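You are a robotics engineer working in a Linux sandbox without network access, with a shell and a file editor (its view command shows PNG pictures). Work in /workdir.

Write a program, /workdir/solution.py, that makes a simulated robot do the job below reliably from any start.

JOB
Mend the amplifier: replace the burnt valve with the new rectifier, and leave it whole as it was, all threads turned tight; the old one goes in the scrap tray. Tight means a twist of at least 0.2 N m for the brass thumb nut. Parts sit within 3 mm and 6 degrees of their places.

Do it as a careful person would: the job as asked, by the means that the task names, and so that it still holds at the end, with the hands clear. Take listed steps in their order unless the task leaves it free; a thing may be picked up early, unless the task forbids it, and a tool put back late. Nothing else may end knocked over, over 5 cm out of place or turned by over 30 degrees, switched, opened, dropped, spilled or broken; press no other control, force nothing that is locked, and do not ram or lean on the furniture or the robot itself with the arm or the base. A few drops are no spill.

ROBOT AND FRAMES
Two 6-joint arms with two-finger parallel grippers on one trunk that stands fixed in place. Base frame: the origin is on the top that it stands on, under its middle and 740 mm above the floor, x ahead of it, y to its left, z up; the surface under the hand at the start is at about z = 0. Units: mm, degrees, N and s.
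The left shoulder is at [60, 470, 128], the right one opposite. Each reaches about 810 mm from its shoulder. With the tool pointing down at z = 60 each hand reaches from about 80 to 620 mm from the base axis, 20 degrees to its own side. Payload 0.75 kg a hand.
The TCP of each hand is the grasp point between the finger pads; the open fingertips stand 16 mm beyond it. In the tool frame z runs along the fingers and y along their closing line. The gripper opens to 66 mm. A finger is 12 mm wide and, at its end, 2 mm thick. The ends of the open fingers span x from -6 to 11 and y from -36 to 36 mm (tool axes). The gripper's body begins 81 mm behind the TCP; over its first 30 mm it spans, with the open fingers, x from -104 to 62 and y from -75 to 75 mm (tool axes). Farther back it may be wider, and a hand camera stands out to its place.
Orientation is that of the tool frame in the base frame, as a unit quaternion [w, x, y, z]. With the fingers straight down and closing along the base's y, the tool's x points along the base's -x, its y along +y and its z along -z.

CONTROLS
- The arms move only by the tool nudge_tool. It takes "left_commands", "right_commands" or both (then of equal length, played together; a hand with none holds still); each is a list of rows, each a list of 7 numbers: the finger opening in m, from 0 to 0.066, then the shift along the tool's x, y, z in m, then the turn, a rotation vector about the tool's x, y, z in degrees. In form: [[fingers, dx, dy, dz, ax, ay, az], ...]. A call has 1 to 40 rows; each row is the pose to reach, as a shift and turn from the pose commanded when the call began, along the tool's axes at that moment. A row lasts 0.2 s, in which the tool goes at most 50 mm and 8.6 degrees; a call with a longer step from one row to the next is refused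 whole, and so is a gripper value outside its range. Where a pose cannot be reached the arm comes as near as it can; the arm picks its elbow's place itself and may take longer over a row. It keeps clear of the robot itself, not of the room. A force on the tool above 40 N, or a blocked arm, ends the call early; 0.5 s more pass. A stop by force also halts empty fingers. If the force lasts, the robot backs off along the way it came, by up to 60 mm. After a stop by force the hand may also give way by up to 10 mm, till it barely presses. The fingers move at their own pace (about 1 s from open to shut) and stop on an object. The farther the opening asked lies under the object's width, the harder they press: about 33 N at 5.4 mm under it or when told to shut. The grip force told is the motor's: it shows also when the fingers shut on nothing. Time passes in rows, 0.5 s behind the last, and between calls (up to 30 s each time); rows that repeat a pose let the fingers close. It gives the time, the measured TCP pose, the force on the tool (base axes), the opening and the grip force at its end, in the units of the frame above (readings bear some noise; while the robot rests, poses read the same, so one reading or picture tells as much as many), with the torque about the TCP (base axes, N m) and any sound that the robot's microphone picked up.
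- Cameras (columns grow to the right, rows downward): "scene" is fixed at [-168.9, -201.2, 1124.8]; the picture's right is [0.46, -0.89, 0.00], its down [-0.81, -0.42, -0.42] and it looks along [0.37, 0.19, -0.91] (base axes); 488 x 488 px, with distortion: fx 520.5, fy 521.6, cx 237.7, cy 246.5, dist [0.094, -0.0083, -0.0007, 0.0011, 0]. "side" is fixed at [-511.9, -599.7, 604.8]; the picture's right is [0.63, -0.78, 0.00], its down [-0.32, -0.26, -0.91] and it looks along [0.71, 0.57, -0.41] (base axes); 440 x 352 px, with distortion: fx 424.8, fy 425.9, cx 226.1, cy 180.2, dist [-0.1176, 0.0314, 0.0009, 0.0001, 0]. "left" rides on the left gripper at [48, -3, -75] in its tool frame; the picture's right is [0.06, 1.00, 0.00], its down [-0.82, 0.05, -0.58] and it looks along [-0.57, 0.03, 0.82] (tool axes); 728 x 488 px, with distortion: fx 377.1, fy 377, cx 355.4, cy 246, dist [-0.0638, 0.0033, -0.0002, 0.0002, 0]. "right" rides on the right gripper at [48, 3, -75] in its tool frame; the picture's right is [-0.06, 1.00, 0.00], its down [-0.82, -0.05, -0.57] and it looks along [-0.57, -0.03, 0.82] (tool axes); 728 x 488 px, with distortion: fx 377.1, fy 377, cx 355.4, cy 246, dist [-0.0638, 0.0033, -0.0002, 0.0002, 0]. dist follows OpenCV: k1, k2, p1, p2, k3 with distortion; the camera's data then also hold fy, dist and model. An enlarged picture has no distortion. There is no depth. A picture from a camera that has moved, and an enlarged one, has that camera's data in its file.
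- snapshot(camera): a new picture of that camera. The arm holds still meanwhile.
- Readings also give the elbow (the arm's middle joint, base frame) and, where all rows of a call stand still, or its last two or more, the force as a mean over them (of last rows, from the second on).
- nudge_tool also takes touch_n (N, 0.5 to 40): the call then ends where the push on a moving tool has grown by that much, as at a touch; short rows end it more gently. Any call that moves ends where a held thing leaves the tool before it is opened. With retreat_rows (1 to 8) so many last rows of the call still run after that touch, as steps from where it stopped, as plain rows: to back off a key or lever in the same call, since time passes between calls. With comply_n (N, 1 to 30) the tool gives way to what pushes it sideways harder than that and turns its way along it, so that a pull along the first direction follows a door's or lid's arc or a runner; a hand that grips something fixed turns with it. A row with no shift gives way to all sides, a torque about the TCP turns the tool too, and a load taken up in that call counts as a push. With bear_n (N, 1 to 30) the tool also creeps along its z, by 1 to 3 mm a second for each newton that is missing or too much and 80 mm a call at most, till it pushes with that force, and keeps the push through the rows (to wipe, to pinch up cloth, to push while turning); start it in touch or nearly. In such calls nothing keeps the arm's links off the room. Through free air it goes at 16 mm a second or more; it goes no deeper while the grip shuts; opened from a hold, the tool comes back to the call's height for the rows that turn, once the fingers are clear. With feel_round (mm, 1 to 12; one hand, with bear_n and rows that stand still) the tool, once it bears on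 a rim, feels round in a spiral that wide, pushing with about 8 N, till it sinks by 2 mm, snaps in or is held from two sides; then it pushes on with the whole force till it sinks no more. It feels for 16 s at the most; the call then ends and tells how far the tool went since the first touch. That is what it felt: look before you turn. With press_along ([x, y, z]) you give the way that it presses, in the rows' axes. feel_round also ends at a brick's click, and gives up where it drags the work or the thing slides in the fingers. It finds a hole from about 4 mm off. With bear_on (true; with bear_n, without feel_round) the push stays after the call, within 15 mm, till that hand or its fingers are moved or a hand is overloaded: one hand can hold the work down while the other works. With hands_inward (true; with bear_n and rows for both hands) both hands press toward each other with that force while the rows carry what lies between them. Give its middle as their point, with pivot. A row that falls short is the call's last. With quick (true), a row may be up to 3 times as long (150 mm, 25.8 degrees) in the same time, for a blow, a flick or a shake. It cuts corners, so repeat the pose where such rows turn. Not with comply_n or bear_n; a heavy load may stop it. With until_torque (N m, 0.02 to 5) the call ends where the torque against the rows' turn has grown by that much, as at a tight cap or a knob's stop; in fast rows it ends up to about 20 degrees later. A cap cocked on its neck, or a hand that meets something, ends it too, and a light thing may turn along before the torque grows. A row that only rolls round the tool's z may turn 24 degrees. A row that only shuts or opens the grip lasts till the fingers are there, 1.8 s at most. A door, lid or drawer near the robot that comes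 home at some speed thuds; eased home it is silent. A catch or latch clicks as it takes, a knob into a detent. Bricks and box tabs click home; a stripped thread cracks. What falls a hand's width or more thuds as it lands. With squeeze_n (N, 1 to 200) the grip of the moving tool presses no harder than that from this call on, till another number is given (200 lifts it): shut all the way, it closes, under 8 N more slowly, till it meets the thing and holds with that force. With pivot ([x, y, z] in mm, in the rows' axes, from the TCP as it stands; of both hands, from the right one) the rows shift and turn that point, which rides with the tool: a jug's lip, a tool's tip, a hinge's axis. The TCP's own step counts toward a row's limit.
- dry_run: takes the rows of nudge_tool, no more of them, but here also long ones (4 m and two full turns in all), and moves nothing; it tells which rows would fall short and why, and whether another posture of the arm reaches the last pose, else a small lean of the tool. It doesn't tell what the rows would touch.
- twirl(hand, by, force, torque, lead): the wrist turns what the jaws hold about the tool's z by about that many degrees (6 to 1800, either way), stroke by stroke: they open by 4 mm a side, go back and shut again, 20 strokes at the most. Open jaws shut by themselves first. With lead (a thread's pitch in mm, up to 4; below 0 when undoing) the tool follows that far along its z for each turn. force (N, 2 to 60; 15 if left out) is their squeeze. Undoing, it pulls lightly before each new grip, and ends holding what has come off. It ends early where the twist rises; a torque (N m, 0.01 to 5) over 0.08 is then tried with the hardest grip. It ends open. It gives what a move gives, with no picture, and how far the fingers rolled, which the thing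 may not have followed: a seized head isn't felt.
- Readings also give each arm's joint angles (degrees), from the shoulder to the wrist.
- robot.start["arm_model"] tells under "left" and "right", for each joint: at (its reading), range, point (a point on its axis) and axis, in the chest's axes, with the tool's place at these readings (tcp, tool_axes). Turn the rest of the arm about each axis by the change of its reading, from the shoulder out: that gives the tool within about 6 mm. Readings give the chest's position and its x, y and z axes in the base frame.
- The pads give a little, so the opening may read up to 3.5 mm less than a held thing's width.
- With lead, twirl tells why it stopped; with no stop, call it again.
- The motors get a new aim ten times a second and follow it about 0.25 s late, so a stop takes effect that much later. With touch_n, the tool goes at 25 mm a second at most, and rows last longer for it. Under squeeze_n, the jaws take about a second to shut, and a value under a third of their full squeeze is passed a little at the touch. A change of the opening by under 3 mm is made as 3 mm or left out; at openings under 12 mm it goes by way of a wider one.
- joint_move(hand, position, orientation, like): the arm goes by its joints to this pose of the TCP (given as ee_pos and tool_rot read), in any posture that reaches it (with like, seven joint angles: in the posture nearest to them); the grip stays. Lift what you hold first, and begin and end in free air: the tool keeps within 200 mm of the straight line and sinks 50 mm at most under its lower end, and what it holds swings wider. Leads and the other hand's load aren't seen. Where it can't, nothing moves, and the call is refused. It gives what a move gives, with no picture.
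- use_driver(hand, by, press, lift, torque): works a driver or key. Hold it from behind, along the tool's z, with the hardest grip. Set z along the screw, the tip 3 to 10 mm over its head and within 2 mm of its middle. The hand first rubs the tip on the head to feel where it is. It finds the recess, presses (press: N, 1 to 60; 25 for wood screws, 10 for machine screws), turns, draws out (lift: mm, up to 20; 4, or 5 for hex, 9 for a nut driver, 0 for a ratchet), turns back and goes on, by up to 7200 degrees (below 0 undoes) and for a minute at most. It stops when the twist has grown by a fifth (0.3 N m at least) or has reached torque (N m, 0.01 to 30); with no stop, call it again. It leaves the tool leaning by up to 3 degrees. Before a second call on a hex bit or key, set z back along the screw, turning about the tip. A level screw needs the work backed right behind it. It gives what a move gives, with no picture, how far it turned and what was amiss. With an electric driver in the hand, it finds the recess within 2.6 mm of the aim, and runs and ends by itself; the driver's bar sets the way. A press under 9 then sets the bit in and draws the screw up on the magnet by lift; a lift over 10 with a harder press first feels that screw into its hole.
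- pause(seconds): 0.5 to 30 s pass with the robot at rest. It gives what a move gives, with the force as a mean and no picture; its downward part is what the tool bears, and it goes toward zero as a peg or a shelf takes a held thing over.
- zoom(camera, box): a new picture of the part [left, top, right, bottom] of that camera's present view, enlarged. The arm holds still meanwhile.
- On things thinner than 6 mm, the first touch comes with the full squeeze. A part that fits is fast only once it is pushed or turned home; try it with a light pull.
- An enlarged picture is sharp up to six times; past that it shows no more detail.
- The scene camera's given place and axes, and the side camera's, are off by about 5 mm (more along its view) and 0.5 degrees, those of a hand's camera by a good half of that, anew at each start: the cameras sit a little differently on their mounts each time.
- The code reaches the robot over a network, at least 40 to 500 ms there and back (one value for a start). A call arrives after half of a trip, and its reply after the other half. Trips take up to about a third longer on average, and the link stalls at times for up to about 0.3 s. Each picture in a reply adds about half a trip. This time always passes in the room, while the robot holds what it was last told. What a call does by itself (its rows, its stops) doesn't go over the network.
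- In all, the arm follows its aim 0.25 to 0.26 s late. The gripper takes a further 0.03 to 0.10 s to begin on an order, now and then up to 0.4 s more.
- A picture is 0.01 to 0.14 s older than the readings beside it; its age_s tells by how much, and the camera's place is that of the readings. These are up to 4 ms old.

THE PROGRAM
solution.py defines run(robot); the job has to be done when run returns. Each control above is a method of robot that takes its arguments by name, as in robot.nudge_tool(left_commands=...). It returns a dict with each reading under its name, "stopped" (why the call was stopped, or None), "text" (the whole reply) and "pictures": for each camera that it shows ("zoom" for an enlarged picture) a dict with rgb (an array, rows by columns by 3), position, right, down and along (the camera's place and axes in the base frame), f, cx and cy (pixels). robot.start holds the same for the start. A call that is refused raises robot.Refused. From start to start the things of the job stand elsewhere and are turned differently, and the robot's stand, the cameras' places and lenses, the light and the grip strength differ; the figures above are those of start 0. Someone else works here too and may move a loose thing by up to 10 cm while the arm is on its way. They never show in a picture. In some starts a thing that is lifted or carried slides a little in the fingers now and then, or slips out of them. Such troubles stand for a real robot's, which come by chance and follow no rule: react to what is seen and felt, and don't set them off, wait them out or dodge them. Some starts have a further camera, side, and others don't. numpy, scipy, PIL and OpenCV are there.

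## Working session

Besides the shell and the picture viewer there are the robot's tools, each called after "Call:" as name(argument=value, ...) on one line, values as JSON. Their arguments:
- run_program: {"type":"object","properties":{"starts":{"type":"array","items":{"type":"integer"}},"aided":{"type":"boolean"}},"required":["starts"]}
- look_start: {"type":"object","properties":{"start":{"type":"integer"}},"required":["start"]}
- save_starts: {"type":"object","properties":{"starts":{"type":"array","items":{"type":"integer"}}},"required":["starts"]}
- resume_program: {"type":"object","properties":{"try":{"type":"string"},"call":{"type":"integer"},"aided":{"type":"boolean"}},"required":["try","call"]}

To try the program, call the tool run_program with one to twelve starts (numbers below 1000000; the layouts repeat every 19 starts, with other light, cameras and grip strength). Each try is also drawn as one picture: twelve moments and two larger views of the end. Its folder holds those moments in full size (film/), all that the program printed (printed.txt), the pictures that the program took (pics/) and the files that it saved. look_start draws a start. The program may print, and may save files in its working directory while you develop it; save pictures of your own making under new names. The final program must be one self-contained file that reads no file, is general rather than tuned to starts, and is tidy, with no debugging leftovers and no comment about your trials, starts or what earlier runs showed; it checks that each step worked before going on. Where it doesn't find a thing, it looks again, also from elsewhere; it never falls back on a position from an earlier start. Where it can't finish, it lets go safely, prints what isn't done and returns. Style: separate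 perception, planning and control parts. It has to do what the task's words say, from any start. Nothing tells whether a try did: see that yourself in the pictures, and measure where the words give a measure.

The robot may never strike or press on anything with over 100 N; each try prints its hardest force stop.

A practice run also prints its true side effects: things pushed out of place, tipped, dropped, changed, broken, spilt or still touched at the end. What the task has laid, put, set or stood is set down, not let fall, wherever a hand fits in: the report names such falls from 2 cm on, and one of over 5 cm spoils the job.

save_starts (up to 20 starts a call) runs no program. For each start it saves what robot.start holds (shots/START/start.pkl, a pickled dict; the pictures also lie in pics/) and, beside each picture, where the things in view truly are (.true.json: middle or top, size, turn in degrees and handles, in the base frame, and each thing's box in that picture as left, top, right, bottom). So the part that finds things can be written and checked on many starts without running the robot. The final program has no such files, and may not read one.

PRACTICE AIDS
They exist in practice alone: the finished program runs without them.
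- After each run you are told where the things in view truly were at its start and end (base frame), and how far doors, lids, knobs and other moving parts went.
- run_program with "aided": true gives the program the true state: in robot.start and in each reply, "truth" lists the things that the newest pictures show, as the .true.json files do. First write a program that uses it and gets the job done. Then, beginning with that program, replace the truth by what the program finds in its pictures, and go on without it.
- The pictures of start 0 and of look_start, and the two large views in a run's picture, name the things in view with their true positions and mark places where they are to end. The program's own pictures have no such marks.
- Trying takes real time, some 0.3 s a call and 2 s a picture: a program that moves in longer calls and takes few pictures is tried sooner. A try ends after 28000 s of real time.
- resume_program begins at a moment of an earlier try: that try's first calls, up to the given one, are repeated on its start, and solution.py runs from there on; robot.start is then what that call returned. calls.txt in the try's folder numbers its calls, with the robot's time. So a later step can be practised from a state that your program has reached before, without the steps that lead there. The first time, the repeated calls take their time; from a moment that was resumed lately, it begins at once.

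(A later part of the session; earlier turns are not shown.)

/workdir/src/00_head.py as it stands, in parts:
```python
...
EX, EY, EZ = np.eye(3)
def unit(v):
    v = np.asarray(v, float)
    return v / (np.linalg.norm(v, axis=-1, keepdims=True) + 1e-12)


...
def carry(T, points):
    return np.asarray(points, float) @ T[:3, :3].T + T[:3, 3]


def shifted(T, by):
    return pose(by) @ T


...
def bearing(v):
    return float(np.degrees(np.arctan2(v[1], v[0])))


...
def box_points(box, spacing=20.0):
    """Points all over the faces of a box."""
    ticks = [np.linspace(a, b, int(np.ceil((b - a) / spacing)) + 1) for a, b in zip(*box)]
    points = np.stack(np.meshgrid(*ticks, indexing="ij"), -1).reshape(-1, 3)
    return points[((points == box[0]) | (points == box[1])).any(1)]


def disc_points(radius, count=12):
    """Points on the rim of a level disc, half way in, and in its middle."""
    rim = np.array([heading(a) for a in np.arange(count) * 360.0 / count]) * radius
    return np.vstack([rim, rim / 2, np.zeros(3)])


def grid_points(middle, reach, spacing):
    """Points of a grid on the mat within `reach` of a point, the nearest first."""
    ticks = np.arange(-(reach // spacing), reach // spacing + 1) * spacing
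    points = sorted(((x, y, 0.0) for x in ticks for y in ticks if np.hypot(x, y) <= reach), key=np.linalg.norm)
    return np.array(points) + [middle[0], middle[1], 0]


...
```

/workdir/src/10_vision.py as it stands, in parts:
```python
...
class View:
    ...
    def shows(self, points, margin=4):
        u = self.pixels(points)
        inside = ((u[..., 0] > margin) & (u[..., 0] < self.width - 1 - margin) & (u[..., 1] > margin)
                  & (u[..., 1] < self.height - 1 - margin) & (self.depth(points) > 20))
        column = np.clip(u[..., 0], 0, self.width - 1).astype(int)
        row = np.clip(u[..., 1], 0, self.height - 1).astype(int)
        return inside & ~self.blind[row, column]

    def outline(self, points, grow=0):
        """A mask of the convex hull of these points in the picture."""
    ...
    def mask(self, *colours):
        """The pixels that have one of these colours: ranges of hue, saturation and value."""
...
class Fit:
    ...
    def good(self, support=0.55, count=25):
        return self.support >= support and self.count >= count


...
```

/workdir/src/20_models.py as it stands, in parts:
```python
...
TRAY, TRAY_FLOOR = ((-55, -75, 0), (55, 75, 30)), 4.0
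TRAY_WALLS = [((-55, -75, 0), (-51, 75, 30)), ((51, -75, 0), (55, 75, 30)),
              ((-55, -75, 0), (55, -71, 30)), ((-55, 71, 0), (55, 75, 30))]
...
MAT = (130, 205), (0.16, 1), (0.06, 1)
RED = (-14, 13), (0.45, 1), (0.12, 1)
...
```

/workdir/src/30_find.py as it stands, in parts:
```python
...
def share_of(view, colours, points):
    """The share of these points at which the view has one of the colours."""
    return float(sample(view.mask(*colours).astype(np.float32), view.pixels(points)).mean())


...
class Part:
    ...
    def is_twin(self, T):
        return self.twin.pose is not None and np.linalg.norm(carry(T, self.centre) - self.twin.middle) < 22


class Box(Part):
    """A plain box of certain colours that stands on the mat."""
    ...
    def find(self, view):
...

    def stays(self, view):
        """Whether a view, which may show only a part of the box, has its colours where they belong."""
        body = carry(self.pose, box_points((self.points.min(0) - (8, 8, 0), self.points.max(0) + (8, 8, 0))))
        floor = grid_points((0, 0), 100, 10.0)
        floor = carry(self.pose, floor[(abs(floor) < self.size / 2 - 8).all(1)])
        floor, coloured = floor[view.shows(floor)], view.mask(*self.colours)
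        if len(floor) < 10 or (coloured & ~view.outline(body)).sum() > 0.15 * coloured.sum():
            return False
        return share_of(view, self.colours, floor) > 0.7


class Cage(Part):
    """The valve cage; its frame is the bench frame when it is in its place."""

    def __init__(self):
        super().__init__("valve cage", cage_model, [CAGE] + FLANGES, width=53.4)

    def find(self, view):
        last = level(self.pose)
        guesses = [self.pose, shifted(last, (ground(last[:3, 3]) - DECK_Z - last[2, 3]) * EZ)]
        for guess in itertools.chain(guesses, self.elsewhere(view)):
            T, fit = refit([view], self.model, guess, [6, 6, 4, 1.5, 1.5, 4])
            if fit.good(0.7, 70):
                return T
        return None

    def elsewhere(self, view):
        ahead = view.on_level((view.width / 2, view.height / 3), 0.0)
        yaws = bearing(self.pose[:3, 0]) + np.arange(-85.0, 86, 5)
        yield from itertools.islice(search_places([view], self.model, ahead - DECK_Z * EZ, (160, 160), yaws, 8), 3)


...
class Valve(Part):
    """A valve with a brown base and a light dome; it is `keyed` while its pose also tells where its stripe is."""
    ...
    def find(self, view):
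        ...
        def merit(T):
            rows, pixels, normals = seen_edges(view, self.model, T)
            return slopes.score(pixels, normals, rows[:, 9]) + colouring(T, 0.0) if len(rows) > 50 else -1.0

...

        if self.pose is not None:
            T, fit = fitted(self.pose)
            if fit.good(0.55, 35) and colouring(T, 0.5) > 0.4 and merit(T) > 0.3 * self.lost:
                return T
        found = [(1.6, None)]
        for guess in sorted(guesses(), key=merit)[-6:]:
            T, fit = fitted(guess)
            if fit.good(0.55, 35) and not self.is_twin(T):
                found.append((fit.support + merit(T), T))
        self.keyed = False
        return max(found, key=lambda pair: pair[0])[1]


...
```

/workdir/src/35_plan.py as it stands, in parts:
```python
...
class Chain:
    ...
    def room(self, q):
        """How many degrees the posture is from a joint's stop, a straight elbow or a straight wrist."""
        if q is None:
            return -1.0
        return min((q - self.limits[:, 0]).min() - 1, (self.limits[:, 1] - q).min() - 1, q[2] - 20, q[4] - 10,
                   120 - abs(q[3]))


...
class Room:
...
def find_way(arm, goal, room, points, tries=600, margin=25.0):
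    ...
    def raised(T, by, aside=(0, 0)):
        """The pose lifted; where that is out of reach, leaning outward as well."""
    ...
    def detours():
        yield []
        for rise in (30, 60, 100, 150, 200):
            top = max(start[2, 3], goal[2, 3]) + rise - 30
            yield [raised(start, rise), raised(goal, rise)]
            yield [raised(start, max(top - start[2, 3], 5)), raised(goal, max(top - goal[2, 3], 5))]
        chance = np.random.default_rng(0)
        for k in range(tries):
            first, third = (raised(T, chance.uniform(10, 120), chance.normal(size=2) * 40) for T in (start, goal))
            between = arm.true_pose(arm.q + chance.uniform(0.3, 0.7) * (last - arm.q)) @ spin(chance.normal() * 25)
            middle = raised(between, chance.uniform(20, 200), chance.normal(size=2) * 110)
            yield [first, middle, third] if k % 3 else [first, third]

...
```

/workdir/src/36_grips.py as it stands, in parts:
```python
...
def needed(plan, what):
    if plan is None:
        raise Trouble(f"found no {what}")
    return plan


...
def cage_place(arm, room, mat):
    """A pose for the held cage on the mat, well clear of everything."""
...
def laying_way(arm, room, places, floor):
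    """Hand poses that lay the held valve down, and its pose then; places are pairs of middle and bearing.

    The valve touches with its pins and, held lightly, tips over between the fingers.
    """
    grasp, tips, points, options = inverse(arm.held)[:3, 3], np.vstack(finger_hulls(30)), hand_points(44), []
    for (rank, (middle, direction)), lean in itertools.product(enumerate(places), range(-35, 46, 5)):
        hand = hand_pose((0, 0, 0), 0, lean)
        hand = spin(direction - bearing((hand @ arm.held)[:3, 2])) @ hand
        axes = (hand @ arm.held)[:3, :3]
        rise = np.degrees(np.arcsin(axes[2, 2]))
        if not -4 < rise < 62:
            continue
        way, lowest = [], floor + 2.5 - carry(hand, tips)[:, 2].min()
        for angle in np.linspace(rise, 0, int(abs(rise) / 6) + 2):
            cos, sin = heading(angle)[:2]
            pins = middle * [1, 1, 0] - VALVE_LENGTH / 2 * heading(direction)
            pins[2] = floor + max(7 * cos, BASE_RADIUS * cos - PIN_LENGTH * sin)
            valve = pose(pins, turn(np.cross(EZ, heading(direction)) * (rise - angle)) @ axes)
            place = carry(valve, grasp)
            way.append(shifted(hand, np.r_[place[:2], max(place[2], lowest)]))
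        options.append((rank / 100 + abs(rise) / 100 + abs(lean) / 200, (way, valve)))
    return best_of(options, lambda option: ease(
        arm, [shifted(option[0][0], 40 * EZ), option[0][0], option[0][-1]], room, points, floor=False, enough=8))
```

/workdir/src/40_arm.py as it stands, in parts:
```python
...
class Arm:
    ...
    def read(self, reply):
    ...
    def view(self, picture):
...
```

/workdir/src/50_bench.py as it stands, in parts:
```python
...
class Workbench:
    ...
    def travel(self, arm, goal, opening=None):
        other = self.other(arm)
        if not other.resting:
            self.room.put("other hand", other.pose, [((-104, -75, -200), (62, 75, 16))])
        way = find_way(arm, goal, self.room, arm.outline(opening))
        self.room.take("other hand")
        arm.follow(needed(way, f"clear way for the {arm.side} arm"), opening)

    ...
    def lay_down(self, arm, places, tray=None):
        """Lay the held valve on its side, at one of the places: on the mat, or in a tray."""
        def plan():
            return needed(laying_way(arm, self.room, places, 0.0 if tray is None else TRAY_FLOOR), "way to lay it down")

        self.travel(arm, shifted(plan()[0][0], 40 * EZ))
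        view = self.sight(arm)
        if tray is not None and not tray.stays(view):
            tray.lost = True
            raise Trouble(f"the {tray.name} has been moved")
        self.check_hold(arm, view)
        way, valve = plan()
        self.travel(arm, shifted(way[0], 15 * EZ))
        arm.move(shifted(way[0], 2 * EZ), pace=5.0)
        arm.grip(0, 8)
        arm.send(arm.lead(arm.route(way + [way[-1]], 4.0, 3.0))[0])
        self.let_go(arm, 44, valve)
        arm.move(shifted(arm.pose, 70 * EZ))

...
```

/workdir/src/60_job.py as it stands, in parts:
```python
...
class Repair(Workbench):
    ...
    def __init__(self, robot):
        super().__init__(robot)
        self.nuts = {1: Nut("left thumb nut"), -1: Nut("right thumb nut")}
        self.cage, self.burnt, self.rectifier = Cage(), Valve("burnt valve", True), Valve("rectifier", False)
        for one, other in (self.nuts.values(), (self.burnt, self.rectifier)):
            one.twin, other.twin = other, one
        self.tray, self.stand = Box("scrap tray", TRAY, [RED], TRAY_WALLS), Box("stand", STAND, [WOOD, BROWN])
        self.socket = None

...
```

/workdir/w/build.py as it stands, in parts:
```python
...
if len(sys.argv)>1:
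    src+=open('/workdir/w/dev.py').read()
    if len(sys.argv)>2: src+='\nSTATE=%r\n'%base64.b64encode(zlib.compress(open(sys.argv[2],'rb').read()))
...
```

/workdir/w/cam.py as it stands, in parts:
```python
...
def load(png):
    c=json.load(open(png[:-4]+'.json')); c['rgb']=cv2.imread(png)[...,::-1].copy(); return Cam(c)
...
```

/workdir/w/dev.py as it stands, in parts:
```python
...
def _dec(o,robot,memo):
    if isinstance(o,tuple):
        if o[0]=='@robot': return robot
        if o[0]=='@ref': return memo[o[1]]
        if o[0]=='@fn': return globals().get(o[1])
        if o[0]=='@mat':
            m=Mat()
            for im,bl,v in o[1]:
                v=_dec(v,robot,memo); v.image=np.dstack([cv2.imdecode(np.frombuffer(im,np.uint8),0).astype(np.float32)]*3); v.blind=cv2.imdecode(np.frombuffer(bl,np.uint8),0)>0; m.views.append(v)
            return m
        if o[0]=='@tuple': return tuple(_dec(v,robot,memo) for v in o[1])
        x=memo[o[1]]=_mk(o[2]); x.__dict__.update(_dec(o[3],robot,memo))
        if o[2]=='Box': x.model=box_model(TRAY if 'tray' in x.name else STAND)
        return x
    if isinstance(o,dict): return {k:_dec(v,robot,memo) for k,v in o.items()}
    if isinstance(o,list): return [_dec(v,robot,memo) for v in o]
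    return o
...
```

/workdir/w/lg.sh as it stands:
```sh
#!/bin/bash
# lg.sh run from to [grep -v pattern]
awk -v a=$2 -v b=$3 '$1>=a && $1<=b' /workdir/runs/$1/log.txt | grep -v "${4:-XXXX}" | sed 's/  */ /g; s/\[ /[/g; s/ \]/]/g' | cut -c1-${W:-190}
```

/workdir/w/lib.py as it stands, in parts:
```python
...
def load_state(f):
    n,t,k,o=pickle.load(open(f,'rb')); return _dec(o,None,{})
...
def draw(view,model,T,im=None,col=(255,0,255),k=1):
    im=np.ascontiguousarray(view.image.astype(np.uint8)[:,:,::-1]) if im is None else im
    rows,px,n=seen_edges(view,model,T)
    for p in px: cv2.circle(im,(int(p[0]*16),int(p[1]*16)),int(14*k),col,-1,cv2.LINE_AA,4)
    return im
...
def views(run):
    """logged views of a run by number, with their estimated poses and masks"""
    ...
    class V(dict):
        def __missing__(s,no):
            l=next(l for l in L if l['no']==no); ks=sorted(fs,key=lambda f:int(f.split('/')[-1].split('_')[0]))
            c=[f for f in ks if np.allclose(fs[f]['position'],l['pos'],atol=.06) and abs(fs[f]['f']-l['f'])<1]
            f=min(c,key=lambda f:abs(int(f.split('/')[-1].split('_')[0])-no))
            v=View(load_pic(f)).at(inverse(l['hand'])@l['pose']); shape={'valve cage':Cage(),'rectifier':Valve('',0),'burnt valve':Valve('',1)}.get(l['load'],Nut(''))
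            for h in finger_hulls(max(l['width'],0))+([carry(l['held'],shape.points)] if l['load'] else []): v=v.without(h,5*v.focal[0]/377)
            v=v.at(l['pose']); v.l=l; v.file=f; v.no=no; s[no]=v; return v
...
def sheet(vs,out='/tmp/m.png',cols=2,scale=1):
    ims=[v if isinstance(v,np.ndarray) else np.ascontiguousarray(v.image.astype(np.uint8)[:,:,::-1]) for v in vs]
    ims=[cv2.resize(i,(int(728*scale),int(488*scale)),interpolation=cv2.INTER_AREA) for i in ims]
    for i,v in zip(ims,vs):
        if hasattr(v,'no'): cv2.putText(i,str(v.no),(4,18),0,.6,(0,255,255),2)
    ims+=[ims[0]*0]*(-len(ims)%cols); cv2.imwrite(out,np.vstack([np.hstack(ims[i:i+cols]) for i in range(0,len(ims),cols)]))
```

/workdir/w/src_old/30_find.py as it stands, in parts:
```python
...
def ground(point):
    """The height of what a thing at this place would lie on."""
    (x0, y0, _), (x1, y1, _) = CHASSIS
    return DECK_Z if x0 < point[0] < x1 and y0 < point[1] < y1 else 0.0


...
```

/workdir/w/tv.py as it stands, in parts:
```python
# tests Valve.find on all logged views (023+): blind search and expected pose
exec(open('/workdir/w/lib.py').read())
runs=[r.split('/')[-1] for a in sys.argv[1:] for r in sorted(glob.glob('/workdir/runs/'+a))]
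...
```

```bash
cd /workdir; export OMP_NUM_THREADS=1; python3 - <<'E'
p='src/30_find.py'; s=open(p).read()
s=s.replace('''        return self.twin.pose is not None and np.linalg.norm(carry(T, self.centre) - self.twin.middle) < 22
''','''        size = np.ptp(self.points, axis=0).max()
        return self.twin.pose is not None and np.linalg.norm(carry(T, self.centre) - self.twin.middle) < 0.7 * size
''')
s=s.replace('''            if fit.good(0.55, 35) and not self.is_twin(T):
                found.append((fit.support + merit(T), T))
''','''            middle = carry(T, self.centre)
            rests = ground(middle) or share_of(view, [MAT, RED], middle * [1, 1, 0] + disc_points(55)[:12]) > 0.15
            if fit.good(0.55, 35) and rests and not self.is_twin(T):
                found.append((fit.support + merit(T), T))
''')
a=s.index('    def stays(self, view):'); b=s.index('class Cage')
s=s[:a]+'''    def stays(self, view):
        """Whether a view, which may show only a part of the box, has it where it was."""
        body = carry(self.pose, box_points((self.points.min(0) - (8, 8, 0), self.points.max(0) + (8, 8, 0))))
        floor = grid_points((0, 0), 100, 10.0)
        floor = carry(self.pose, floor[(abs(floor) < self.size / 2 - 8).all(1)])
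        floor, coloured = floor[view.shows(floor)], view.mask(*self.colours)
        if len(floor) < 10 or (coloured & ~view.outline(body)).sum() > 0.15 * coloured.sum():
            return False
        return share_of(view, [MAT], floor) < 0.1


'''+s[b:]
open(p,'w').write(s)
E
cat > /tmp/a.py <<'E'
exec(open('/workdir/w/lib.py').read())
V=views('023_start19'); W=views('023_start33'); X=views('023_start26')
for v in [V[33],W[23],W[9],W[31],W[6]]:
    r=Valve('r',0); r.twin=Valve('b',1); r.twin.pose=v.l['parts']['burnt valve']; T=r.find(v); print(v.no,None if T is None else carry(T,47*EZ))
for U in (V,W,X):
  for l in U.L:
    if l['load']=='burnt valve' and l['f']<450:
        t=Box("scrap tray", TRAY, [RED], TRAY_WALLS); t.pose=l['parts']['scrap tray']; v=U[l['no']]; P=t.pose
        r=[t.stays(v)]
        for d in ((25,0),(0,25),(-25,0),(0,-25),(50,0),(0,-50)): t.pose=shifted(P,(*d,0)); r.append(t.stays(v))
        print(l['no'],l['hand'][:3,3].round(),np.array(r,int))
sheet([W[23],X[27],X[29],X[38]],scale=.7)
E
python3 /tmp/a.py
```

```text
33 None
23 [220.62  41.78  18.59]
9 [100.02 180.47  15.23]
31 [ 96.07 179.79  12.26]
6 [100.6  179.64  14.16]
26 [ 138. -438.  224.] [1 0 1 0 0 0 0]
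27 [ 101. -280.   97.] [1 0 1 0 0 0 0]
28 [ 172. -423.  220.] [1 0 1 1 0 0 0]
29 [ 101. -276.   97.] [1 0 1 0 0 0 0]
26 [ 154. -432.  218.] [1 0 1 1 0 0 0]
27 [ 100. -275.  101.] [1 1 0 1 0 0 0]
28 [ 155. -423.  208.] [1 0 1 0 1 0 0]
29 [ 168. -356.  208.] [1 0 1 1 1 0 0]
30 [ 104. -279.  102.] [1 0 0 0 0 0 0]
31 [ 155. -426.  207.] [1 0 1 1 0 0 0]
32 [ 101. -275.  102.] [1 1 0 1 0 0 0]
33 [ 154. -423.  206.] [1 0 0 1 1 0 0]
34 [ 101. -273.  103.] [1 1 0 1 0 0 0]
35 [ 156. -422.  208.] [1 0 0 0 1 0 0]
36 [ 103. -276.  103.] [1 1 0 1 0 0 0]
37 [ -11. -205.  100.] [0 0 0 0 0 0 0]
```

View /tmp/m.png

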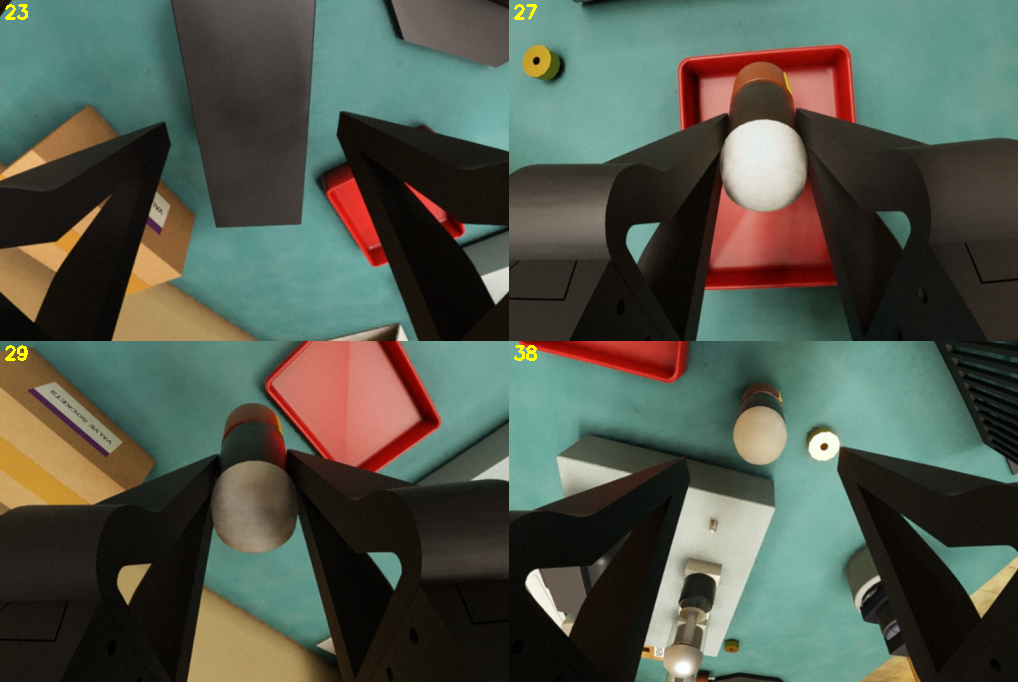

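```bash
cd /workdir; export OMP_NUM_THREADS=1; cat > /tmp/a.py <<'E'
exec(open('/workdir/w/lib.py').read())
V=views('023_start19'); W=views('023_start33'); X=views('023_start26')
v=W[23]; r=Valve('r',0); r.twin=Valve('b',1); T=r.find(v); im=draw(v,valve_model,T); print(T,v.eye)
cv2.imwrite('/tmp/m.png',cv2.resize(im[330:,400:],None,fx=3,fy=3))
def st(self,view):
    low,high=self.points.min(0),self.points.max(0)
    outer,inner=(view.outline(carry(self.pose,box_points((low-(m,m,0),high+(m,m,0)))))&~view.blind for m in(8,-8))
    col=view.mask(*self.colours)
    return (col&~outer).sum()/max(inner.sum(),1),(view.mask(MAT)&inner).sum()/max(inner.sum(),1)
for U in (V,W,X):
  for l in U.L:
    if l['load']=='burnt valve' and l['f']<450 and l['hand'][2,3]<110:
        t=Box("scrap tray", TRAY, [RED], TRAY_WALLS); t.pose=l['parts']['scrap tray']; v=U[l['no']]; P=t.pose
        r=[st(t,v)]
        for d in ((20,0),(0,20),(-20,0),(0,-20)): t.pose=shifted(P,(*d,0)); r.append(st(t,v))
        print(l['no'],(np.array(r)*100).round().astype(int).tolist())
E
python3 /tmp/a.py
```

```text
[[ -0.39   0.09   0.92 177.52]
 [ -0.92  -0.04  -0.39  59.91]
 [  0.    -0.99   0.1   13.88]
 [  0.     0.     0.     1.  ]] [ 123.32 -525.52  220.1 ]
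27 [[0, 0], [14, 13], [0, 2], [16, 10], [7, 0]]
29 [[0, 0], [13, 16], [0, 4], [13, 10], [5, 0]]
27 [[0, 0], [13, 14], [30, 33], [16, 12], [19, 16]]
30 [[0, 0], [14, 13], [25, 28], [18, 15], [26, 20]]
32 [[0, 0], [14, 15], [32, 35], [15, 12], [17, 14]]
34 [[0, 0], [13, 14], [32, 34], [15, 12], [16, 15]]
36 [[0, 0], [14, 15], [31, 35], [15, 13], [18, 15]]
37 [[0, 0], [42, 0], [0, 42], [0, 19], [550800, 0]]
```

View /tmp/m.png

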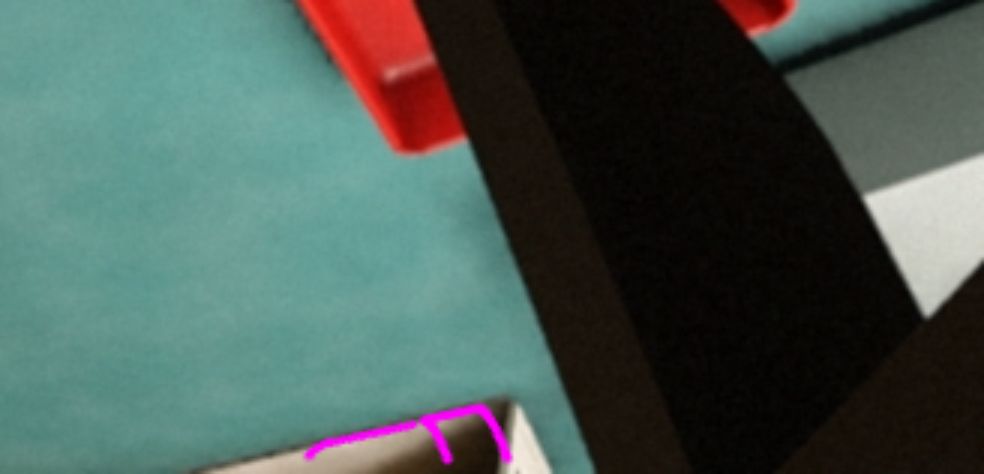

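```bash
cd /workdir; export OMP_NUM_THREADS=1; python3 - <<'E'
p='src/30_find.py'; s=open(p).read()
a=s.index('    def stays(self, view):'); b=s.index('class Cage')
s=s[:a]+'''    def stays(self, view):
        """Whether a view, which may show only a part of the box, has it where it was."""
        low, high = self.points.min(0), self.points.max(0)
        outer, inner = (view.outline(carry(self.pose, box_points((low - rim, high + rim)))) & ~view.blind
                        for rim in np.array([(8, 8, 0), (-8, -8, 0)]))
        wrong = (view.mask(*self.colours) & ~outer) | (view.mask(MAT) & inner)
        return wrong.sum() < 0.03 * inner.sum()


'''+s[b:]
s=s.replace("if fit.good(0.55, 35) and rests and not self.is_twin(T):\n                found.append((fit.support + merit","shown = view.shows(carry(T, self.points)).mean() > 0.65\n            if fit.good(0.55, 50) and rests and shown and not self.is_twin(T):\n                found.append((fit.support + merit")
open(p,'w').write(s)
p='src/35_plan.py'; s=open(p).read()
s=s.replace('''        chance = np.random.default_rng(0)
''','''        for pull, rise in itertools.product((120, 240), (40, 110)):
            first, third = (raised(T, rise, pull * unit((arm.shoulder - T[:3, 3])[:2])) for T in (start, goal))
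            yield [raised(start, rise), third]
            yield [raised(start, rise), first, third]
        chance = np.random.default_rng(0)
''')
open(p,'w').write(s)
E
ls runs/023_start20/*.pkl | xargs -n1 basename | tr '\n' ' '
cat > /tmp/a.py <<'E'
exec(open('/workdir/w/lib.py').read())
f=sorted(glob.glob('/workdir/runs/023_start20/st_*recovered.pkl'))[0]; R=load_state(f); a=R.right
print(f,a.place,a.shoulder,list(R.room.things))
fw=find_way
def find_way(arm,goal,*r,**k):
    w=fw(arm,goal,*r,**k); print('  way',goal[:3,3].round(),round(bearing(goal[:3,0])),None if w is None else len(w)); return w
t=time.time(); T=cage_place(a,R.room,R.mat); print(T,time.time()-t)
E
python3 /tmp/a.py | tail -30
```

```text
st_0000_step0.pkl st_0002_step1.pkl st_0019_step2.pkl st_0052_lift_nut.pkl st_0055_set_down.pkl st_0070_step3.pkl st_0109_lift_nut.pkl st_0112_set_down.pkl st_0126_step4.pkl st_0126_take_cage.pkl st_0128_search.pkl st_0142_recovered.pkl st_0145_recovered.pkl st_0148_recovered.pkl st_0151_recovered.pkl st_0154_recovered.pkl st_0158_end.pkl views.pkl /workdir/runs/023_start20/st_0142_recovered.pkl [ -0.19   3.1  253.16] [ -47.89 -528.68  127.  ] ['left plate', 'left drum', 'left box', 'right plate', 'right drum', 'right box', 'mast foot', 'mast', 'unseen', 'chassis', 'valves', 'stud 1', 'stud -1', 'scrap tray', 'stand', 'rectifier', 'leaflet', 'left thumb nut', 'right thumb nut']
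  way [-258. -143.  121.] -90 None
  way [-258. -178.  121.] -90 None
  way [-293. -178.  121.] -90 None
  way [-293. -213.  121.] -90 None
  way [-223. -143.  121.] -60 None
  way [-293. -248.  121.] -90 None
  way [-223. -178.  121.] -60 None
  way [-258. -143.  121.] -60 None
  way [-188. -213.  121.] -60 None
  way [-188. -248.  121.] -60 None
  way [-258. -178.  121.] -60 None
  way [-258. -248.  121.] -120 None
  way [-258. -283.  121.] -120 None
  way [-153. -248.  121.] -60 None
  way [-188. -178.  121.] -60 None
  way [-224. -143.  121.] -30 None
  way [-224. -248.  121.] -30 None
  way [-224. -178.  121.] -30 None
  way [-153. -213.  121.] -60 None
  way [-154. -283.  121.] -30 None
  way [-188. -143.  121.] -60 None
  way [-258. -213.  121.] -120 26
[[   0.87    0.5     0.   -257.89]
 [  -0.5     0.87    0.   -213.68]
 [   0.      0.      1.    -50.  ]
 [   0.      0.      0.      1.  ]] 10.138322353363037
```

```bash
cd /workdir; export OMP_NUM_THREADS=1; python3 - <<'E'
p='src/35_plan.py'; s=open(p).read()
s=s.replace('''        for pull, rise in itertools.product((120, 240), (40, 110)):
            first, third = (raised(T, rise, pull * unit((arm.shoulder - T[:3, 3])[:2])) for T in (start, goal))
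            yield [raised(start, rise), third]
            yield [raised(start, rise), first, third]
''','''        for radius, rise in itertools.product((330, 270, 220), (10, 60)):
            top = max(start[2, 3], goal[2, 3]) + rise
            inward = [(arm.shoulder - T[:3, 3])[:2] for T in (start, goal)]
            first, third = (raised(T, top - T[2, 3], way - radius * unit(way)) for T, way in zip((start, goal), inward))
            yield [raised(start, rise), third]
            yield [raised(start, rise), first, third]
''')
open(p,'w').write(s)
E
python3 /tmp/a.py | tail -30
```

```text
/workdir/runs/023_start20/st_0142_recovered.pkl [ -0.19   3.1  253.16] [ -47.89 -528.68  127.  ] ['left plate', 'left drum', 'left box', 'right plate', 'right drum', 'right box', 'mast foot', 'mast', 'unseen', 'chassis', 'valves', 'stud 1', 'stud -1', 'scrap tray', 'stand', 'rectifier', 'leaflet', 'left thumb nut', 'right thumb nut']
  way [-258. -143.  121.] -90 21
[[   1.      0.      0.   -257.89]
 [   0.      1.      0.   -143.68]
 [   0.      0.      1.    -50.  ]
 [   0.      0.      0.      1.  ]] 0.8297853469848633
```

```bash
cd /workdir; export OMP_NUM_THREADS=1; python3 - <<'E'
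p='src/36_grips.py'; s=open(p).read()
s=s.replace('''    """Hand poses that lay the held valve down, and its pose then; places are pairs of middle and bearing.
''','''    """Hand poses that lay the held valve down, its pose then, and which of the places that is.

    A place is a middle and a bearing.
''').replace('''    A place is a middle and a bearing.

    The valve touches with its pins and, held lightly, tips over between the fingers.
''','''    A place is a middle and a bearing.  The valve touches with its pins and, held lightly,
    tips over between the fingers.
''')
s=s.replace("abs(lean) / 200, (way, valve)))","abs(lean) / 200, (way, valve, places[rank])))")
open(p,'w').write(s)
p='src/50_bench.py'; s=open(p).read()
s=s.replace('''        def plan():
            return needed(laying_way(arm, self.room, places, 0.0 if tray is None else TRAY_FLOOR), "way to lay it down")

        self.travel(arm, shifted(plan()[0][0], 40 * EZ))
''','''        def plan(places):
            floor = 0.0 if tray is None else TRAY_FLOOR
            return needed(laying_way(arm, self.room, places, floor), f"way to lay the {arm.load.name} down")

        way, _, place = plan(places)
        self.travel(arm, shifted(way[0], 40 * EZ))
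''').replace("way, valve = plan()\n","way, valve, _ = plan([place])\n")
open(p,'w').write(s)
p='w/dev.py'; s=open(p).read()
s=s.replace("        if o[2]=='Box':","        if isinstance(x,Part) and not hasattr(x,'centre'): x.centre=(x.points.min(0)+x.points.max(0))/2\n        if o[2]=='Repair' and getattr(x.burnt,'twin',None) is None: x.burnt.twin,x.rectifier.twin=x.rectifier,x.burnt\n        if o[2]=='Box':")
open(p,'w').write(s)
E
python3 w/lint.py | tail; (python3 w/fake.py 1 | tail -3 & python3 w/fake.py 14 | tail -3; wait); python3 w/build.py w/e.py
```

```text
unused local place in clear 1011
unused local place in nut_grip 1131
unused local facing in rate 1235
unused local back in camera_slopes 1406
unused local last in send 1455
unused local cage in put_cage_on 2101
attrs never defined set()
long 1112 121 for sight, swing, lean in itertools.product(sights
long 1218 123 options.append((0.06 * rank + 0.01 * abs(along - 6
long 2239 122 for offset in ((0, 0, 0), (0, 0, 0), (0, 0, 7), (0
14 None OK 0:2c/0p/4s/0cpu 1:17c/9p/22s/2cpu 2:45c/5p/156s/5cpu 3:46c/5p/161s/5cpu 4:26c/4p/35s/5cpu [[-75.0, 187.0], [-75.0, -187.0], [-265.0, -130.0]] 5:29c/5p/47s/2cpu 6:76c/14p/110s/11cpu 7:40c/10p/53s/3cpu 8:98c/13p/198s/5cpu 9:99c/13p/203s/5cpu
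1 None OK 0:2c/0p/6s/0cpu 1:17c/9p/23s/2cpu 2:45c/5p/156s/5cpu 3:46c/5p/161s/6cpu 4:26c/4p/34s/3cpu [[-25.0, 212.0], [-50.0, -237.0], [-265.0, -145.0]] 5:30c/5p/48s/3cpu 6:74c/17p/111s/13cpu 7:41c/10p/54s/3cpu 8:98c/13p/198s/5cpu 9:99c/13p/203s/5cpu
```

Call:
run_program(starts=[38,39,45,52], aided=true)

```text
start 38: the program ran to its end; ended at 911 s after 356 calls; force stops 0; side effects: none; picture: runs/024_start38/film.png
truly, at the start (base frame, mm): valve cage middle [165.0, -40.0, 103.0], turned -90.0 degrees; output valve middle [165.0, -86.0, 99.0], turned -90.0 degrees; rectifier middle [88.0, 211.0, 14.0], turned -136.0 degrees; brass thumb nut middle [165.0, 72.0, 60.0], turned -90.0 degrees; brass thumb nut middle [165.0, -152.0, 60.0], turned -90.0 degrees; amp scrap top [265.0, -320.0, 4.0], turned -90.0 degrees; scrap tray middle [265.0, -320.0, 15.0], turned -90.0 degrees; leaflet middle [402.0, 215.0, 133.0], turned -90.0 degrees; valve socket carton middle [515.0, -500.0, 40.0], turned -94.0 degrees; amplifier chassis middle [205.0, -40.0, 56.0], turned -90.0 degrees; valve stand middle [235.0, 190.0, 9.0], turned -90.0 degrees; mixed part carton middle [505.0, 760.0, 50.0], turned -93.0 degrees
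truly, at the end (base frame, mm): valve cage middle [-75.0, -225.0, 53.0], turned -120.0 degrees; output valve middle [57.0, 123.0, 47.0], turned -64.0 degrees; output valve middle [165.0, -86.0, 99.0], turned -90.0 degrees; rectifier middle [167.0, -40.0, 100.0], turned -90.0 degrees; brass thumb nut middle [240.0, 271.0, 7.0], turned 27.0 degrees; brass thumb nut middle [90.0, -227.0, 7.0], turned -18.0 degrees; burnt valve middle [263.0, -314.0, 18.0], turned -2.0 degrees; amp scrap top [265.0, -320.0, 4.0], turned -90.0 degrees; scrap tray middle [265.0, -320.0, 15.0], turned -90.0 degrees; leaflet middle [402.0, 215.0, 133.0], turned -90.0 degrees; valve stand middle [235.0, 190.0, 9.0], turned -90.0 degrees; valve socket carton middle [515.0, -500.0, 40.0], turned -94.0 degrees
289: the rectifier does not stand where it was set down @put_rectifier_in>find_stripe
311: found no clear way for the left arm @put_rectifier_in>plug_in>travel>needed
315: found no clear way for the left arm @put_rectifier_in>plug_in>travel>needed
325: the left hand was stopped in row 5 (left hand): the arm was blocked (hand on something outside); the commanded pose is now the measured one @put_rectifier_in>plug_in>settle>move>follow>send
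335: the left hand was stopped in row 4 (left hand): the arm was blocked (hand on something outside); the commanded pose is now the measured one @put_rectifier_in>plug_in>settle>move>follow>send
STOPPED in put the new rectifier in : the left hand was stopped in row 4 (left hand): the arm was blocked (hand on something outside); the commanded pose is now the measured one
calls 356 pics 58 clock 910.5

start 39: the program ran to its end; ended at 584 s after 177 calls; force stops 0; side effects: none; picture: runs/024_start39/film.png
truly, at the start (base frame, mm): valve cage middle [115.0, 60.0, 103.0], turned -90.0 degrees; output valve middle [115.0, 106.0, 99.0], turned -90.0 degrees; output valve middle [115.0, 14.0, 99.0], turned -90.0 degrees; rectifier middle [-26.0, 171.0, 14.0], turned 85.0 degrees; brass thumb nut middle [115.0, 172.0, 60.0], turned -90.0 degrees; brass thumb nut middle [115.0, -52.0, 60.0], turned -90.0 degrees; burnt valve middle [115.0, 60.0, 99.0], turned -90.0 degrees; amp scrap top [215.0, -220.0, 4.0], turned -90.0 degrees; amplifier chassis middle [155.0, 60.0, 56.0], turned -90.0 degrees; leaflet middle [367.0, 413.0, 133.0], turned -87.0 degrees; valve stand middle [185.0, 290.0, 9.0], turned -90.0 degrees; scrap tray middle [215.0, -220.0, 15.0], turned -90.0 degrees
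truly, at the end (base frame, mm): valve cage middle [-140.0, -117.0, 53.0], turned -90.0 degrees; output valve middle [115.0, 106.0, 99.0], turned -90.0 degrees; output valve middle [115.0, 14.0, 99.0], turned -90.0 degrees; rectifier middle [-26.0, 171.0, 14.0], turned 85.0 degrees; brass thumb nut middle [92.0, 270.0, 7.0], turned 47.0 degrees; brass thumb nut middle [89.0, -154.0, 7.0], turned 0.0 degrees; burnt valve middle [115.0, 60.0, 99.0], turned -90.0 degrees; amp scrap top [215.0, -220.0, 4.0], turned -90.0 degrees; leaflet middle [367.0, 413.0, 133.0], turned -87.0 degrees; valve stand middle [185.0, 290.0, 9.0], turned -90.0 degrees; valve socket carton middle [465.0, -400.0, 40.0], turned -94.0 degrees; scrap tray middle [215.0, -220.0, 15.0], turned -90.0 degrees
147: found no burnt valve @scrap_burnt_valve>needed
153: found no burnt valve @scrap_burnt_valve>needed
159: found no burnt valve @scrap_burnt_valve>needed
165: found no burnt valve @scrap_burnt_valve>needed
171: found no burnt valve @scrap_burnt_valve>needed
STOPPED in put the burnt valve in the scrap tray : found no burnt valve
calls 177 pics 28 clock 584.2

start 45: the program ran to its end; ended at 1535 s after 642 calls; force stops 0; side effects: none; picture: runs/024_start45/film.png
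truly, at the start (base frame, mm): valve cage middle [215.0, 60.0, 103.0], turned -90.0 degrees; rectifier middle [193.0, 401.0, 14.0], turned 97.0 degrees; brass thumb nut middle [215.0, 172.0, 60.0], turned -90.0 degrees; brass thumb nut middle [215.0, -52.0, 60.0], turned -90.0 degrees; amp scrap top [315.0, -220.0, 4.0], turned -90.0 degrees; amplifier chassis middle [255.0, 60.0, 56.0], turned -90.0 degrees; valve stand middle [285.0, 290.0, 9.0], turned -90.0 degrees; scrap tray middle [315.0, -220.0, 15.0], turned -90.0 degrees; leaflet middle [504.0, 351.0, 133.0], turned -84.0 degrees
truly, at the end (base frame, mm): valve cage middle [215.0, 60.0, 103.0], turned -90.0 degrees; brass thumb nut middle [215.0, 172.0, 59.0], turned 9.0 degrees; brass thumb nut middle [215.0, -52.0, 59.0], turned -129.0 degrees; burnt valve middle [315.0, -217.0, 18.0], turned -174.0 degrees; amp scrap top [315.0, -220.0, 4.0], turned -90.0 degrees; valve stand middle [285.0, 290.0, 9.0], turned -90.0 degrees; leaflet middle [504.0, 351.0, 133.0], turned -84.0 degrees; scrap tray middle [315.0, -220.0, 15.0], turned -90.0 degrees
ALL STEPS DONE
calls 642 pics 87 clock 1535.4

start 52: the program ran to its end; ended at 728 s after 233 calls; force stops 0; side effects: none; picture: runs/024_start52/film.png
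truly, at the start (base frame, mm): valve cage middle [115.0, 10.0, 103.0], turned -90.0 degrees; output valve middle [115.0, -36.0, 99.0], turned -90.0 degrees; rectifier middle [215.0, 190.0, 15.0], turned 95.0 degrees; brass thumb nut middle [115.0, 122.0, 60.0], turned -90.0 degrees; brass thumb nut middle [115.0, -102.0, 60.0], turned -90.0 degrees; burnt valve middle [115.0, 10.0, 99.0], turned -90.0 degrees; amp scrap top [215.0, -270.0, 4.0], turned -90.0 degrees; amplifier chassis middle [155.0, 10.0, 56.0], turned -90.0 degrees; leaflet middle [395.0, 260.0, 133.0], turned -93.0 degrees; scrap tray middle [215.0, -270.0, 15.0], turned -90.0 degrees; valve stand middle [185.0, 240.0, 9.0], turned -90.0 degrees; valve socket carton middle [465.0, -450.0, 40.0], turned -94.0 degrees
truly, at the end (base frame, mm): valve cage middle [-156.0, -88.0, 53.0], turned -90.0 degrees; output valve middle [115.0, 56.0, 99.0], turned -90.0 degrees; output valve middle [115.0, -36.0, 99.0], turned -90.0 degrees; rectifier middle [215.0, 190.0, 15.0], turned 95.0 degrees; brass thumb nut middle [41.0, 199.0, 7.0], turned -17.0 degrees; brass thumb nut middle [64.0, -203.0, 7.0], turned -23.0 degrees; burnt valve middle [214.0, -266.0, 18.0], turned -3.0 degrees; amp scrap top [215.0, -270.0, 4.0], turned -90.0 degrees; leaflet middle [395.0, 260.0, 133.0], turned -93.0 degrees; scrap tray middle [215.0, -270.0, 15.0], turned -90.0 degrees; valve socket carton middle [465.0, -450.0, 40.0], turned -94.0 degrees; valve stand middle [185.0, 240.0, 9.0], turned -90.0 degrees
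211: found no grip for the rectifier @put_rectifier_in>take_lying>approach>plan>needed
215: found no grip for the rectifier @put_rectifier_in>take_lying>approach>plan>needed
219: found no grip for the rectifier @put_rectifier_in>take_lying>approach>plan>needed
223: found no grip for the rectifier @put_rectifier_in>take_lying>approach>plan>needed
227: found no grip for the rectifier @put_rectifier_in>take_lying>approach>plan>needed
STOPPED in put the new rectifier in : found no grip for the rectifier
calls 233 pics 29 clock 727.4
```

```bash
cd /workdir; grep -n "STEP" runs/024_start38/log.txt | cut -c1-80; W=170 w/lg.sh 024_start38 228 312 '^ *[0-9]* *[0-9]* *\. \|settle\|>travel\|pic ' | head -120
```

```text
1:   0     0 #### STEP 0 find the amplifier
9:   2     3 #### STEP 1 look over the bench
67:  19    35 #### STEP 2 take the left thumb nut off
158:  68   283 #### STEP 3 take the right thumb nut off
260: 123   532 #### STEP 4 take the cage off
335: 160   580 #### STEP 5 put the burnt valve in the scrap tray
424: 199   638 #### STEP 6 put the new rectifier in
 228 685 sight L True 0.83/246 moved [0.1 -0.2 -0. -0.1 -0. 0.3]
 228 685 =spot rectifier pic33 -> True mid [-106.9 162.5 49.4] true [-107. 162. 47.] yaw 102.0 tilt 0 
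 228 685 fits 0.78/94
 229 685 =stripe_bearing pic34 T([-106.6 162.6 2.7] b-136.0 z[-0. 0. 1.]) -> None 
 231 690 sight L True 0.82/53 moved [0.3 0.1 0.1 -0. 0. -0.]
 231 690 =spot rectifier pic35 -> True mid [-106.5 162. 49.] true [-107. 162. 47.] yaw 102.0 tilt 0 
 231 690 fits 0.74/91
 232 690 =stripe_bearing pic36 T([-107.2 161.7 2.4] b-136.0 z[-0. -0. 1.]) -> None 
 236 701 sight L False 1.00/18 1.00/18 moved [0. 0. 0. 0. 0. 0.]
 236 701 =spot rectifier pic37 -> True mid [-107.1 162.1 48.5] true [-107. 162. 47.] yaw 102.0 tilt 0 
 236 701 fits 0.83/100
 237 701 =stripe_bearing pic38 T([-107.5 162.4 0.4] b-136.0 z[0. -0. 1.]) -> 149.10 
 237 701 >rest R
 237 701 >take_standing L rectifier
 237 701 >approach L rectifier 50
 237 701 =socket_grip L T([0. 0. 52.] b0.0 z[0. 0. 1.]) rectifier -> T([0. 0. 72.] b120.0 z[0. -0. -1.]) 
 239 703 sight L False 0.00/0 0.00/0 moved [0. 0. 0. -0. -0. -0.]
 239 703 =spot rectifier pic39 -> True mid [-106.4 162.2 49.] true [-107. 162. 47.] yaw 102.0 tilt 0 
 239 703 fits 0.78/90
 239 703 =approach -> T([-106.5 162.1 74.] b-46.9 z[0.1 0.2 -1.]) 
 239 703 >close_in L T([-106.5 162.1 74.] b-46.9 z[0.1 0.2 -1.]) 42
 247 713 >grasp L rectifier gently=True
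 250 718 >plug_in L
 250 718 =socket_porch L T([0.5 -0.8 122.8] b119.8 z[0.2 -0.3 -1.]) -> T([-54.5 -0.8 152.8] b119.8 z[0.2 -0.3 -1.]) 
 253 726 sight L True 0.92/138 moved [-0.3 0.1 0.4 -0. 0. 0.1]
 253 726 >check_hold L pic40
 253 726 =check_hold -> True held T([1.8 1. 72.2] b119.8 z[-0.7 -0.9 -1.]) at T([-53.1 1.7 80.3] b0.5 z[-0.3 -0.8 1.]) 
 253 726 fits 0.74/86 0.56/64 0.67/79 0.54/61 0.72/84 0.73/84 0.25/30
 257 731 sight L True 0.80/125 moved [-0.3 0.3 0.2 0. 0. 0.]
 257 731 >check_hold L pic41 ([0. 0. 45.],45)
 258 731 =check_hold -> True held T([1.9 1.4 70.4] b119.8 z[0.3 -1.4 -1.]) at T([-0.8 0.8 74.1] b-0.1 z[-0.8 0.7 1.]) 
 258 731 fits 0.65/75 0.54/61 0.68/79 0.65/72 0.42/49 0.67/77 0.43/50 0.73/83
 266 740 >touch_down L T([1.5 -1.8 122.4] b119.8 z[-1.4 -0.4 -1.]) 13 -6 12
 270 744 =touch_down -> 12.79 
 270 744 >strain L T([1.5 -1.8 134.1] b119.8 z[-1.4 -0.4 -1.]) -9
 271 744 >strain L T([1.5 -1.8 133.2] b119.8 z[-1.4 -0.4 -1.]) -12
 272 746 >strain L T([1.5 -1.8 131.8] b119.8 z[-1.4 -0.4 -1.]) -15
 273 747 >strain L T([1.5 -1.8 129.9] b119.8 z[-1.4 -0.4 -1.]) -18
 274 748 >strain L T([1.5 -1.8 128.2] b119.8 z[-1.4 -0.4 -1.]) -21
 275 749 >strain L T([1.5 -1.8 122.4] b119.8 z[-1.4 -0.4 -1.]) -24
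 276 750 >let_go L 36
 280 755 >look_at L [0. 0. 82.] 200 -20 True
 282 758 sight L True 0.78/376 moved [-0.2 0.2 0.1 -0. 0. -0.1]
 282 758 =look_at -> pic43 
 282 758 =spot rectifier pic43 -> False mid [0.5 0.6 101.1] true [0. 0. 99.] yaw -90.0 tilt 0 
 282 758 fits 0.74/85 0.21/26 0.25/28 0.24/30 0.20/14 0.27/21 0.20/15
 282 758 >rest R
 282 758 >search L rectifier
 282 758 >look_at L [0.5 0.6 60.] 330 -78.24
 284 762 sight L True 0.75/298 moved [0.2 0.1 -0.1 0. -0. 0.]
 284 762 =look_at -> pic44 
 284 762 =spot rectifier pic44 -> True mid [-0.1 45.9 100.5] true [0. 0. 99.] yaw -90.0 tilt 0 
 284 762 fits 0.58/72 0.29/33 0.24/30 0.32/41 0.84/102 0.86/104 0.38/47
 284 762 >rest R
 284 762 >find_stripe L rectifier
 286 766 sight L True 0.81/317 moved [-0.1 -0.2 -0.2 -0. 0. 0.]
 286 766 =spot rectifier pic45 -> True mid [-0.2 47. 101.9] true [0. 0. 99.] yaw -90.0 tilt 0 
 286 766 fits 0.86/104
 287 766 =stripe_bearing pic46 T([-0.2 47.1 55.2] b0.0 z[-0. 0. 1.]) -> None 
 289 771 sight L True 0.82/331 moved [-0. -0. 0.1 -0. -0.1 -0.]
 289 771 =spot rectifier pic47 -> False mid [-0.2 47. 101.9] true [0. 0. 99.] yaw -90.0 tilt 0 
 289 771 fits 0.80/97 0.54/68 0.34/36 0.41/52 0.37/46 0.55/69 0.24/30
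 289 771 !! TROUBLE the rectifier does not stand where it was set down
 289 771 RECOVER 289: the rectifier does not stand where it was set down @put_rectifier_in>find_stripe
 293 779 >rest R
 293 779 >search L rectifier
 293 779 >look_at L [-0.2 47. 60.] 330 -77.19
 295 783 sight L True 0.69/307 moved [-0.1 0.1 0.3 -0. 0. 0.]
 295 783 =look_at -> pic48 
 295 783 =spot rectifier pic48 -> True mid [-0. 46.3 102.] true [0. 0. 99.] yaw -90.0 tilt 0 
 295 783 fits 0.77/92
 295 783 >rest R
 295 783 >find_stripe L rectifier
 297 785 sight L True 0.78/306 moved [-0. -0.2 -0.2 -0. 0. -0.]
 297 785 =spot rectifier pic49 -> True mid [-0.3 47.3 102.5] true [0. 0. 99.] yaw -90.0 tilt 0 
 297 785 fits 0.86/104
 298 785 =stripe_bearing pic50 T([-0.2 47.5 55.2] b0.0 z[0. 0. 1.]) -> None 
 301 792 sight L True 0.79/320 moved [0. -0. -0.1 -0.1 -0. -0.]
 301 792 =spot rectifier pic51 -> True mid [-0.4 45.3 101.6] true [0. 0. 99.] yaw -90.0 tilt 0 
 301 792 fits 0.82/99
 302 792 =stripe_bearing pic52 T([-0.5 45.4 54.7] b0.0 z[0. -0. 1.]) -> 179.98 
 302 792 >rest R
 302 792 >take_standing L rectifier
 302 792 >approach L rectifier 50
 302 792 =socket_grip L T([0. 0. 52.] b0.0 z[0. 0. 1.]) rectifier -> T([0. 0. 72.] b120.0 z[0. -0. -1.]) 
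 304 796 sight L True 0.66/194 moved [-0.2 0.2 -0. 0.1 0. -0.]
 304 796 =spot rectifier pic53 -> True mid [-0.2 46. 101.6] true [0. 0. 99.] yaw -90.0 tilt 0 
 304 796 fits 0.79/90
 304 796 =approach -> T([-0.2 45.9 126.6] b120.0 z[0. 0.2 -1.]) 
 304 796 >close_in L T([-0.2 45.9 126.6] b120.0 z[0. 0.2 -1.]) 42
 308 802 >grasp L rectifier gently=True
 311 808 >plug_in L
 311 808 =socket_porch L T([-0.1 0.2 122.2] b120.2 z[-0.1 0. -1.]) -> T([-55.1 0.2 152.2] b120.2 z[-0.1 0. -1.]) 
 311 808 !! TROUBLE found no clear way for the left arm
```

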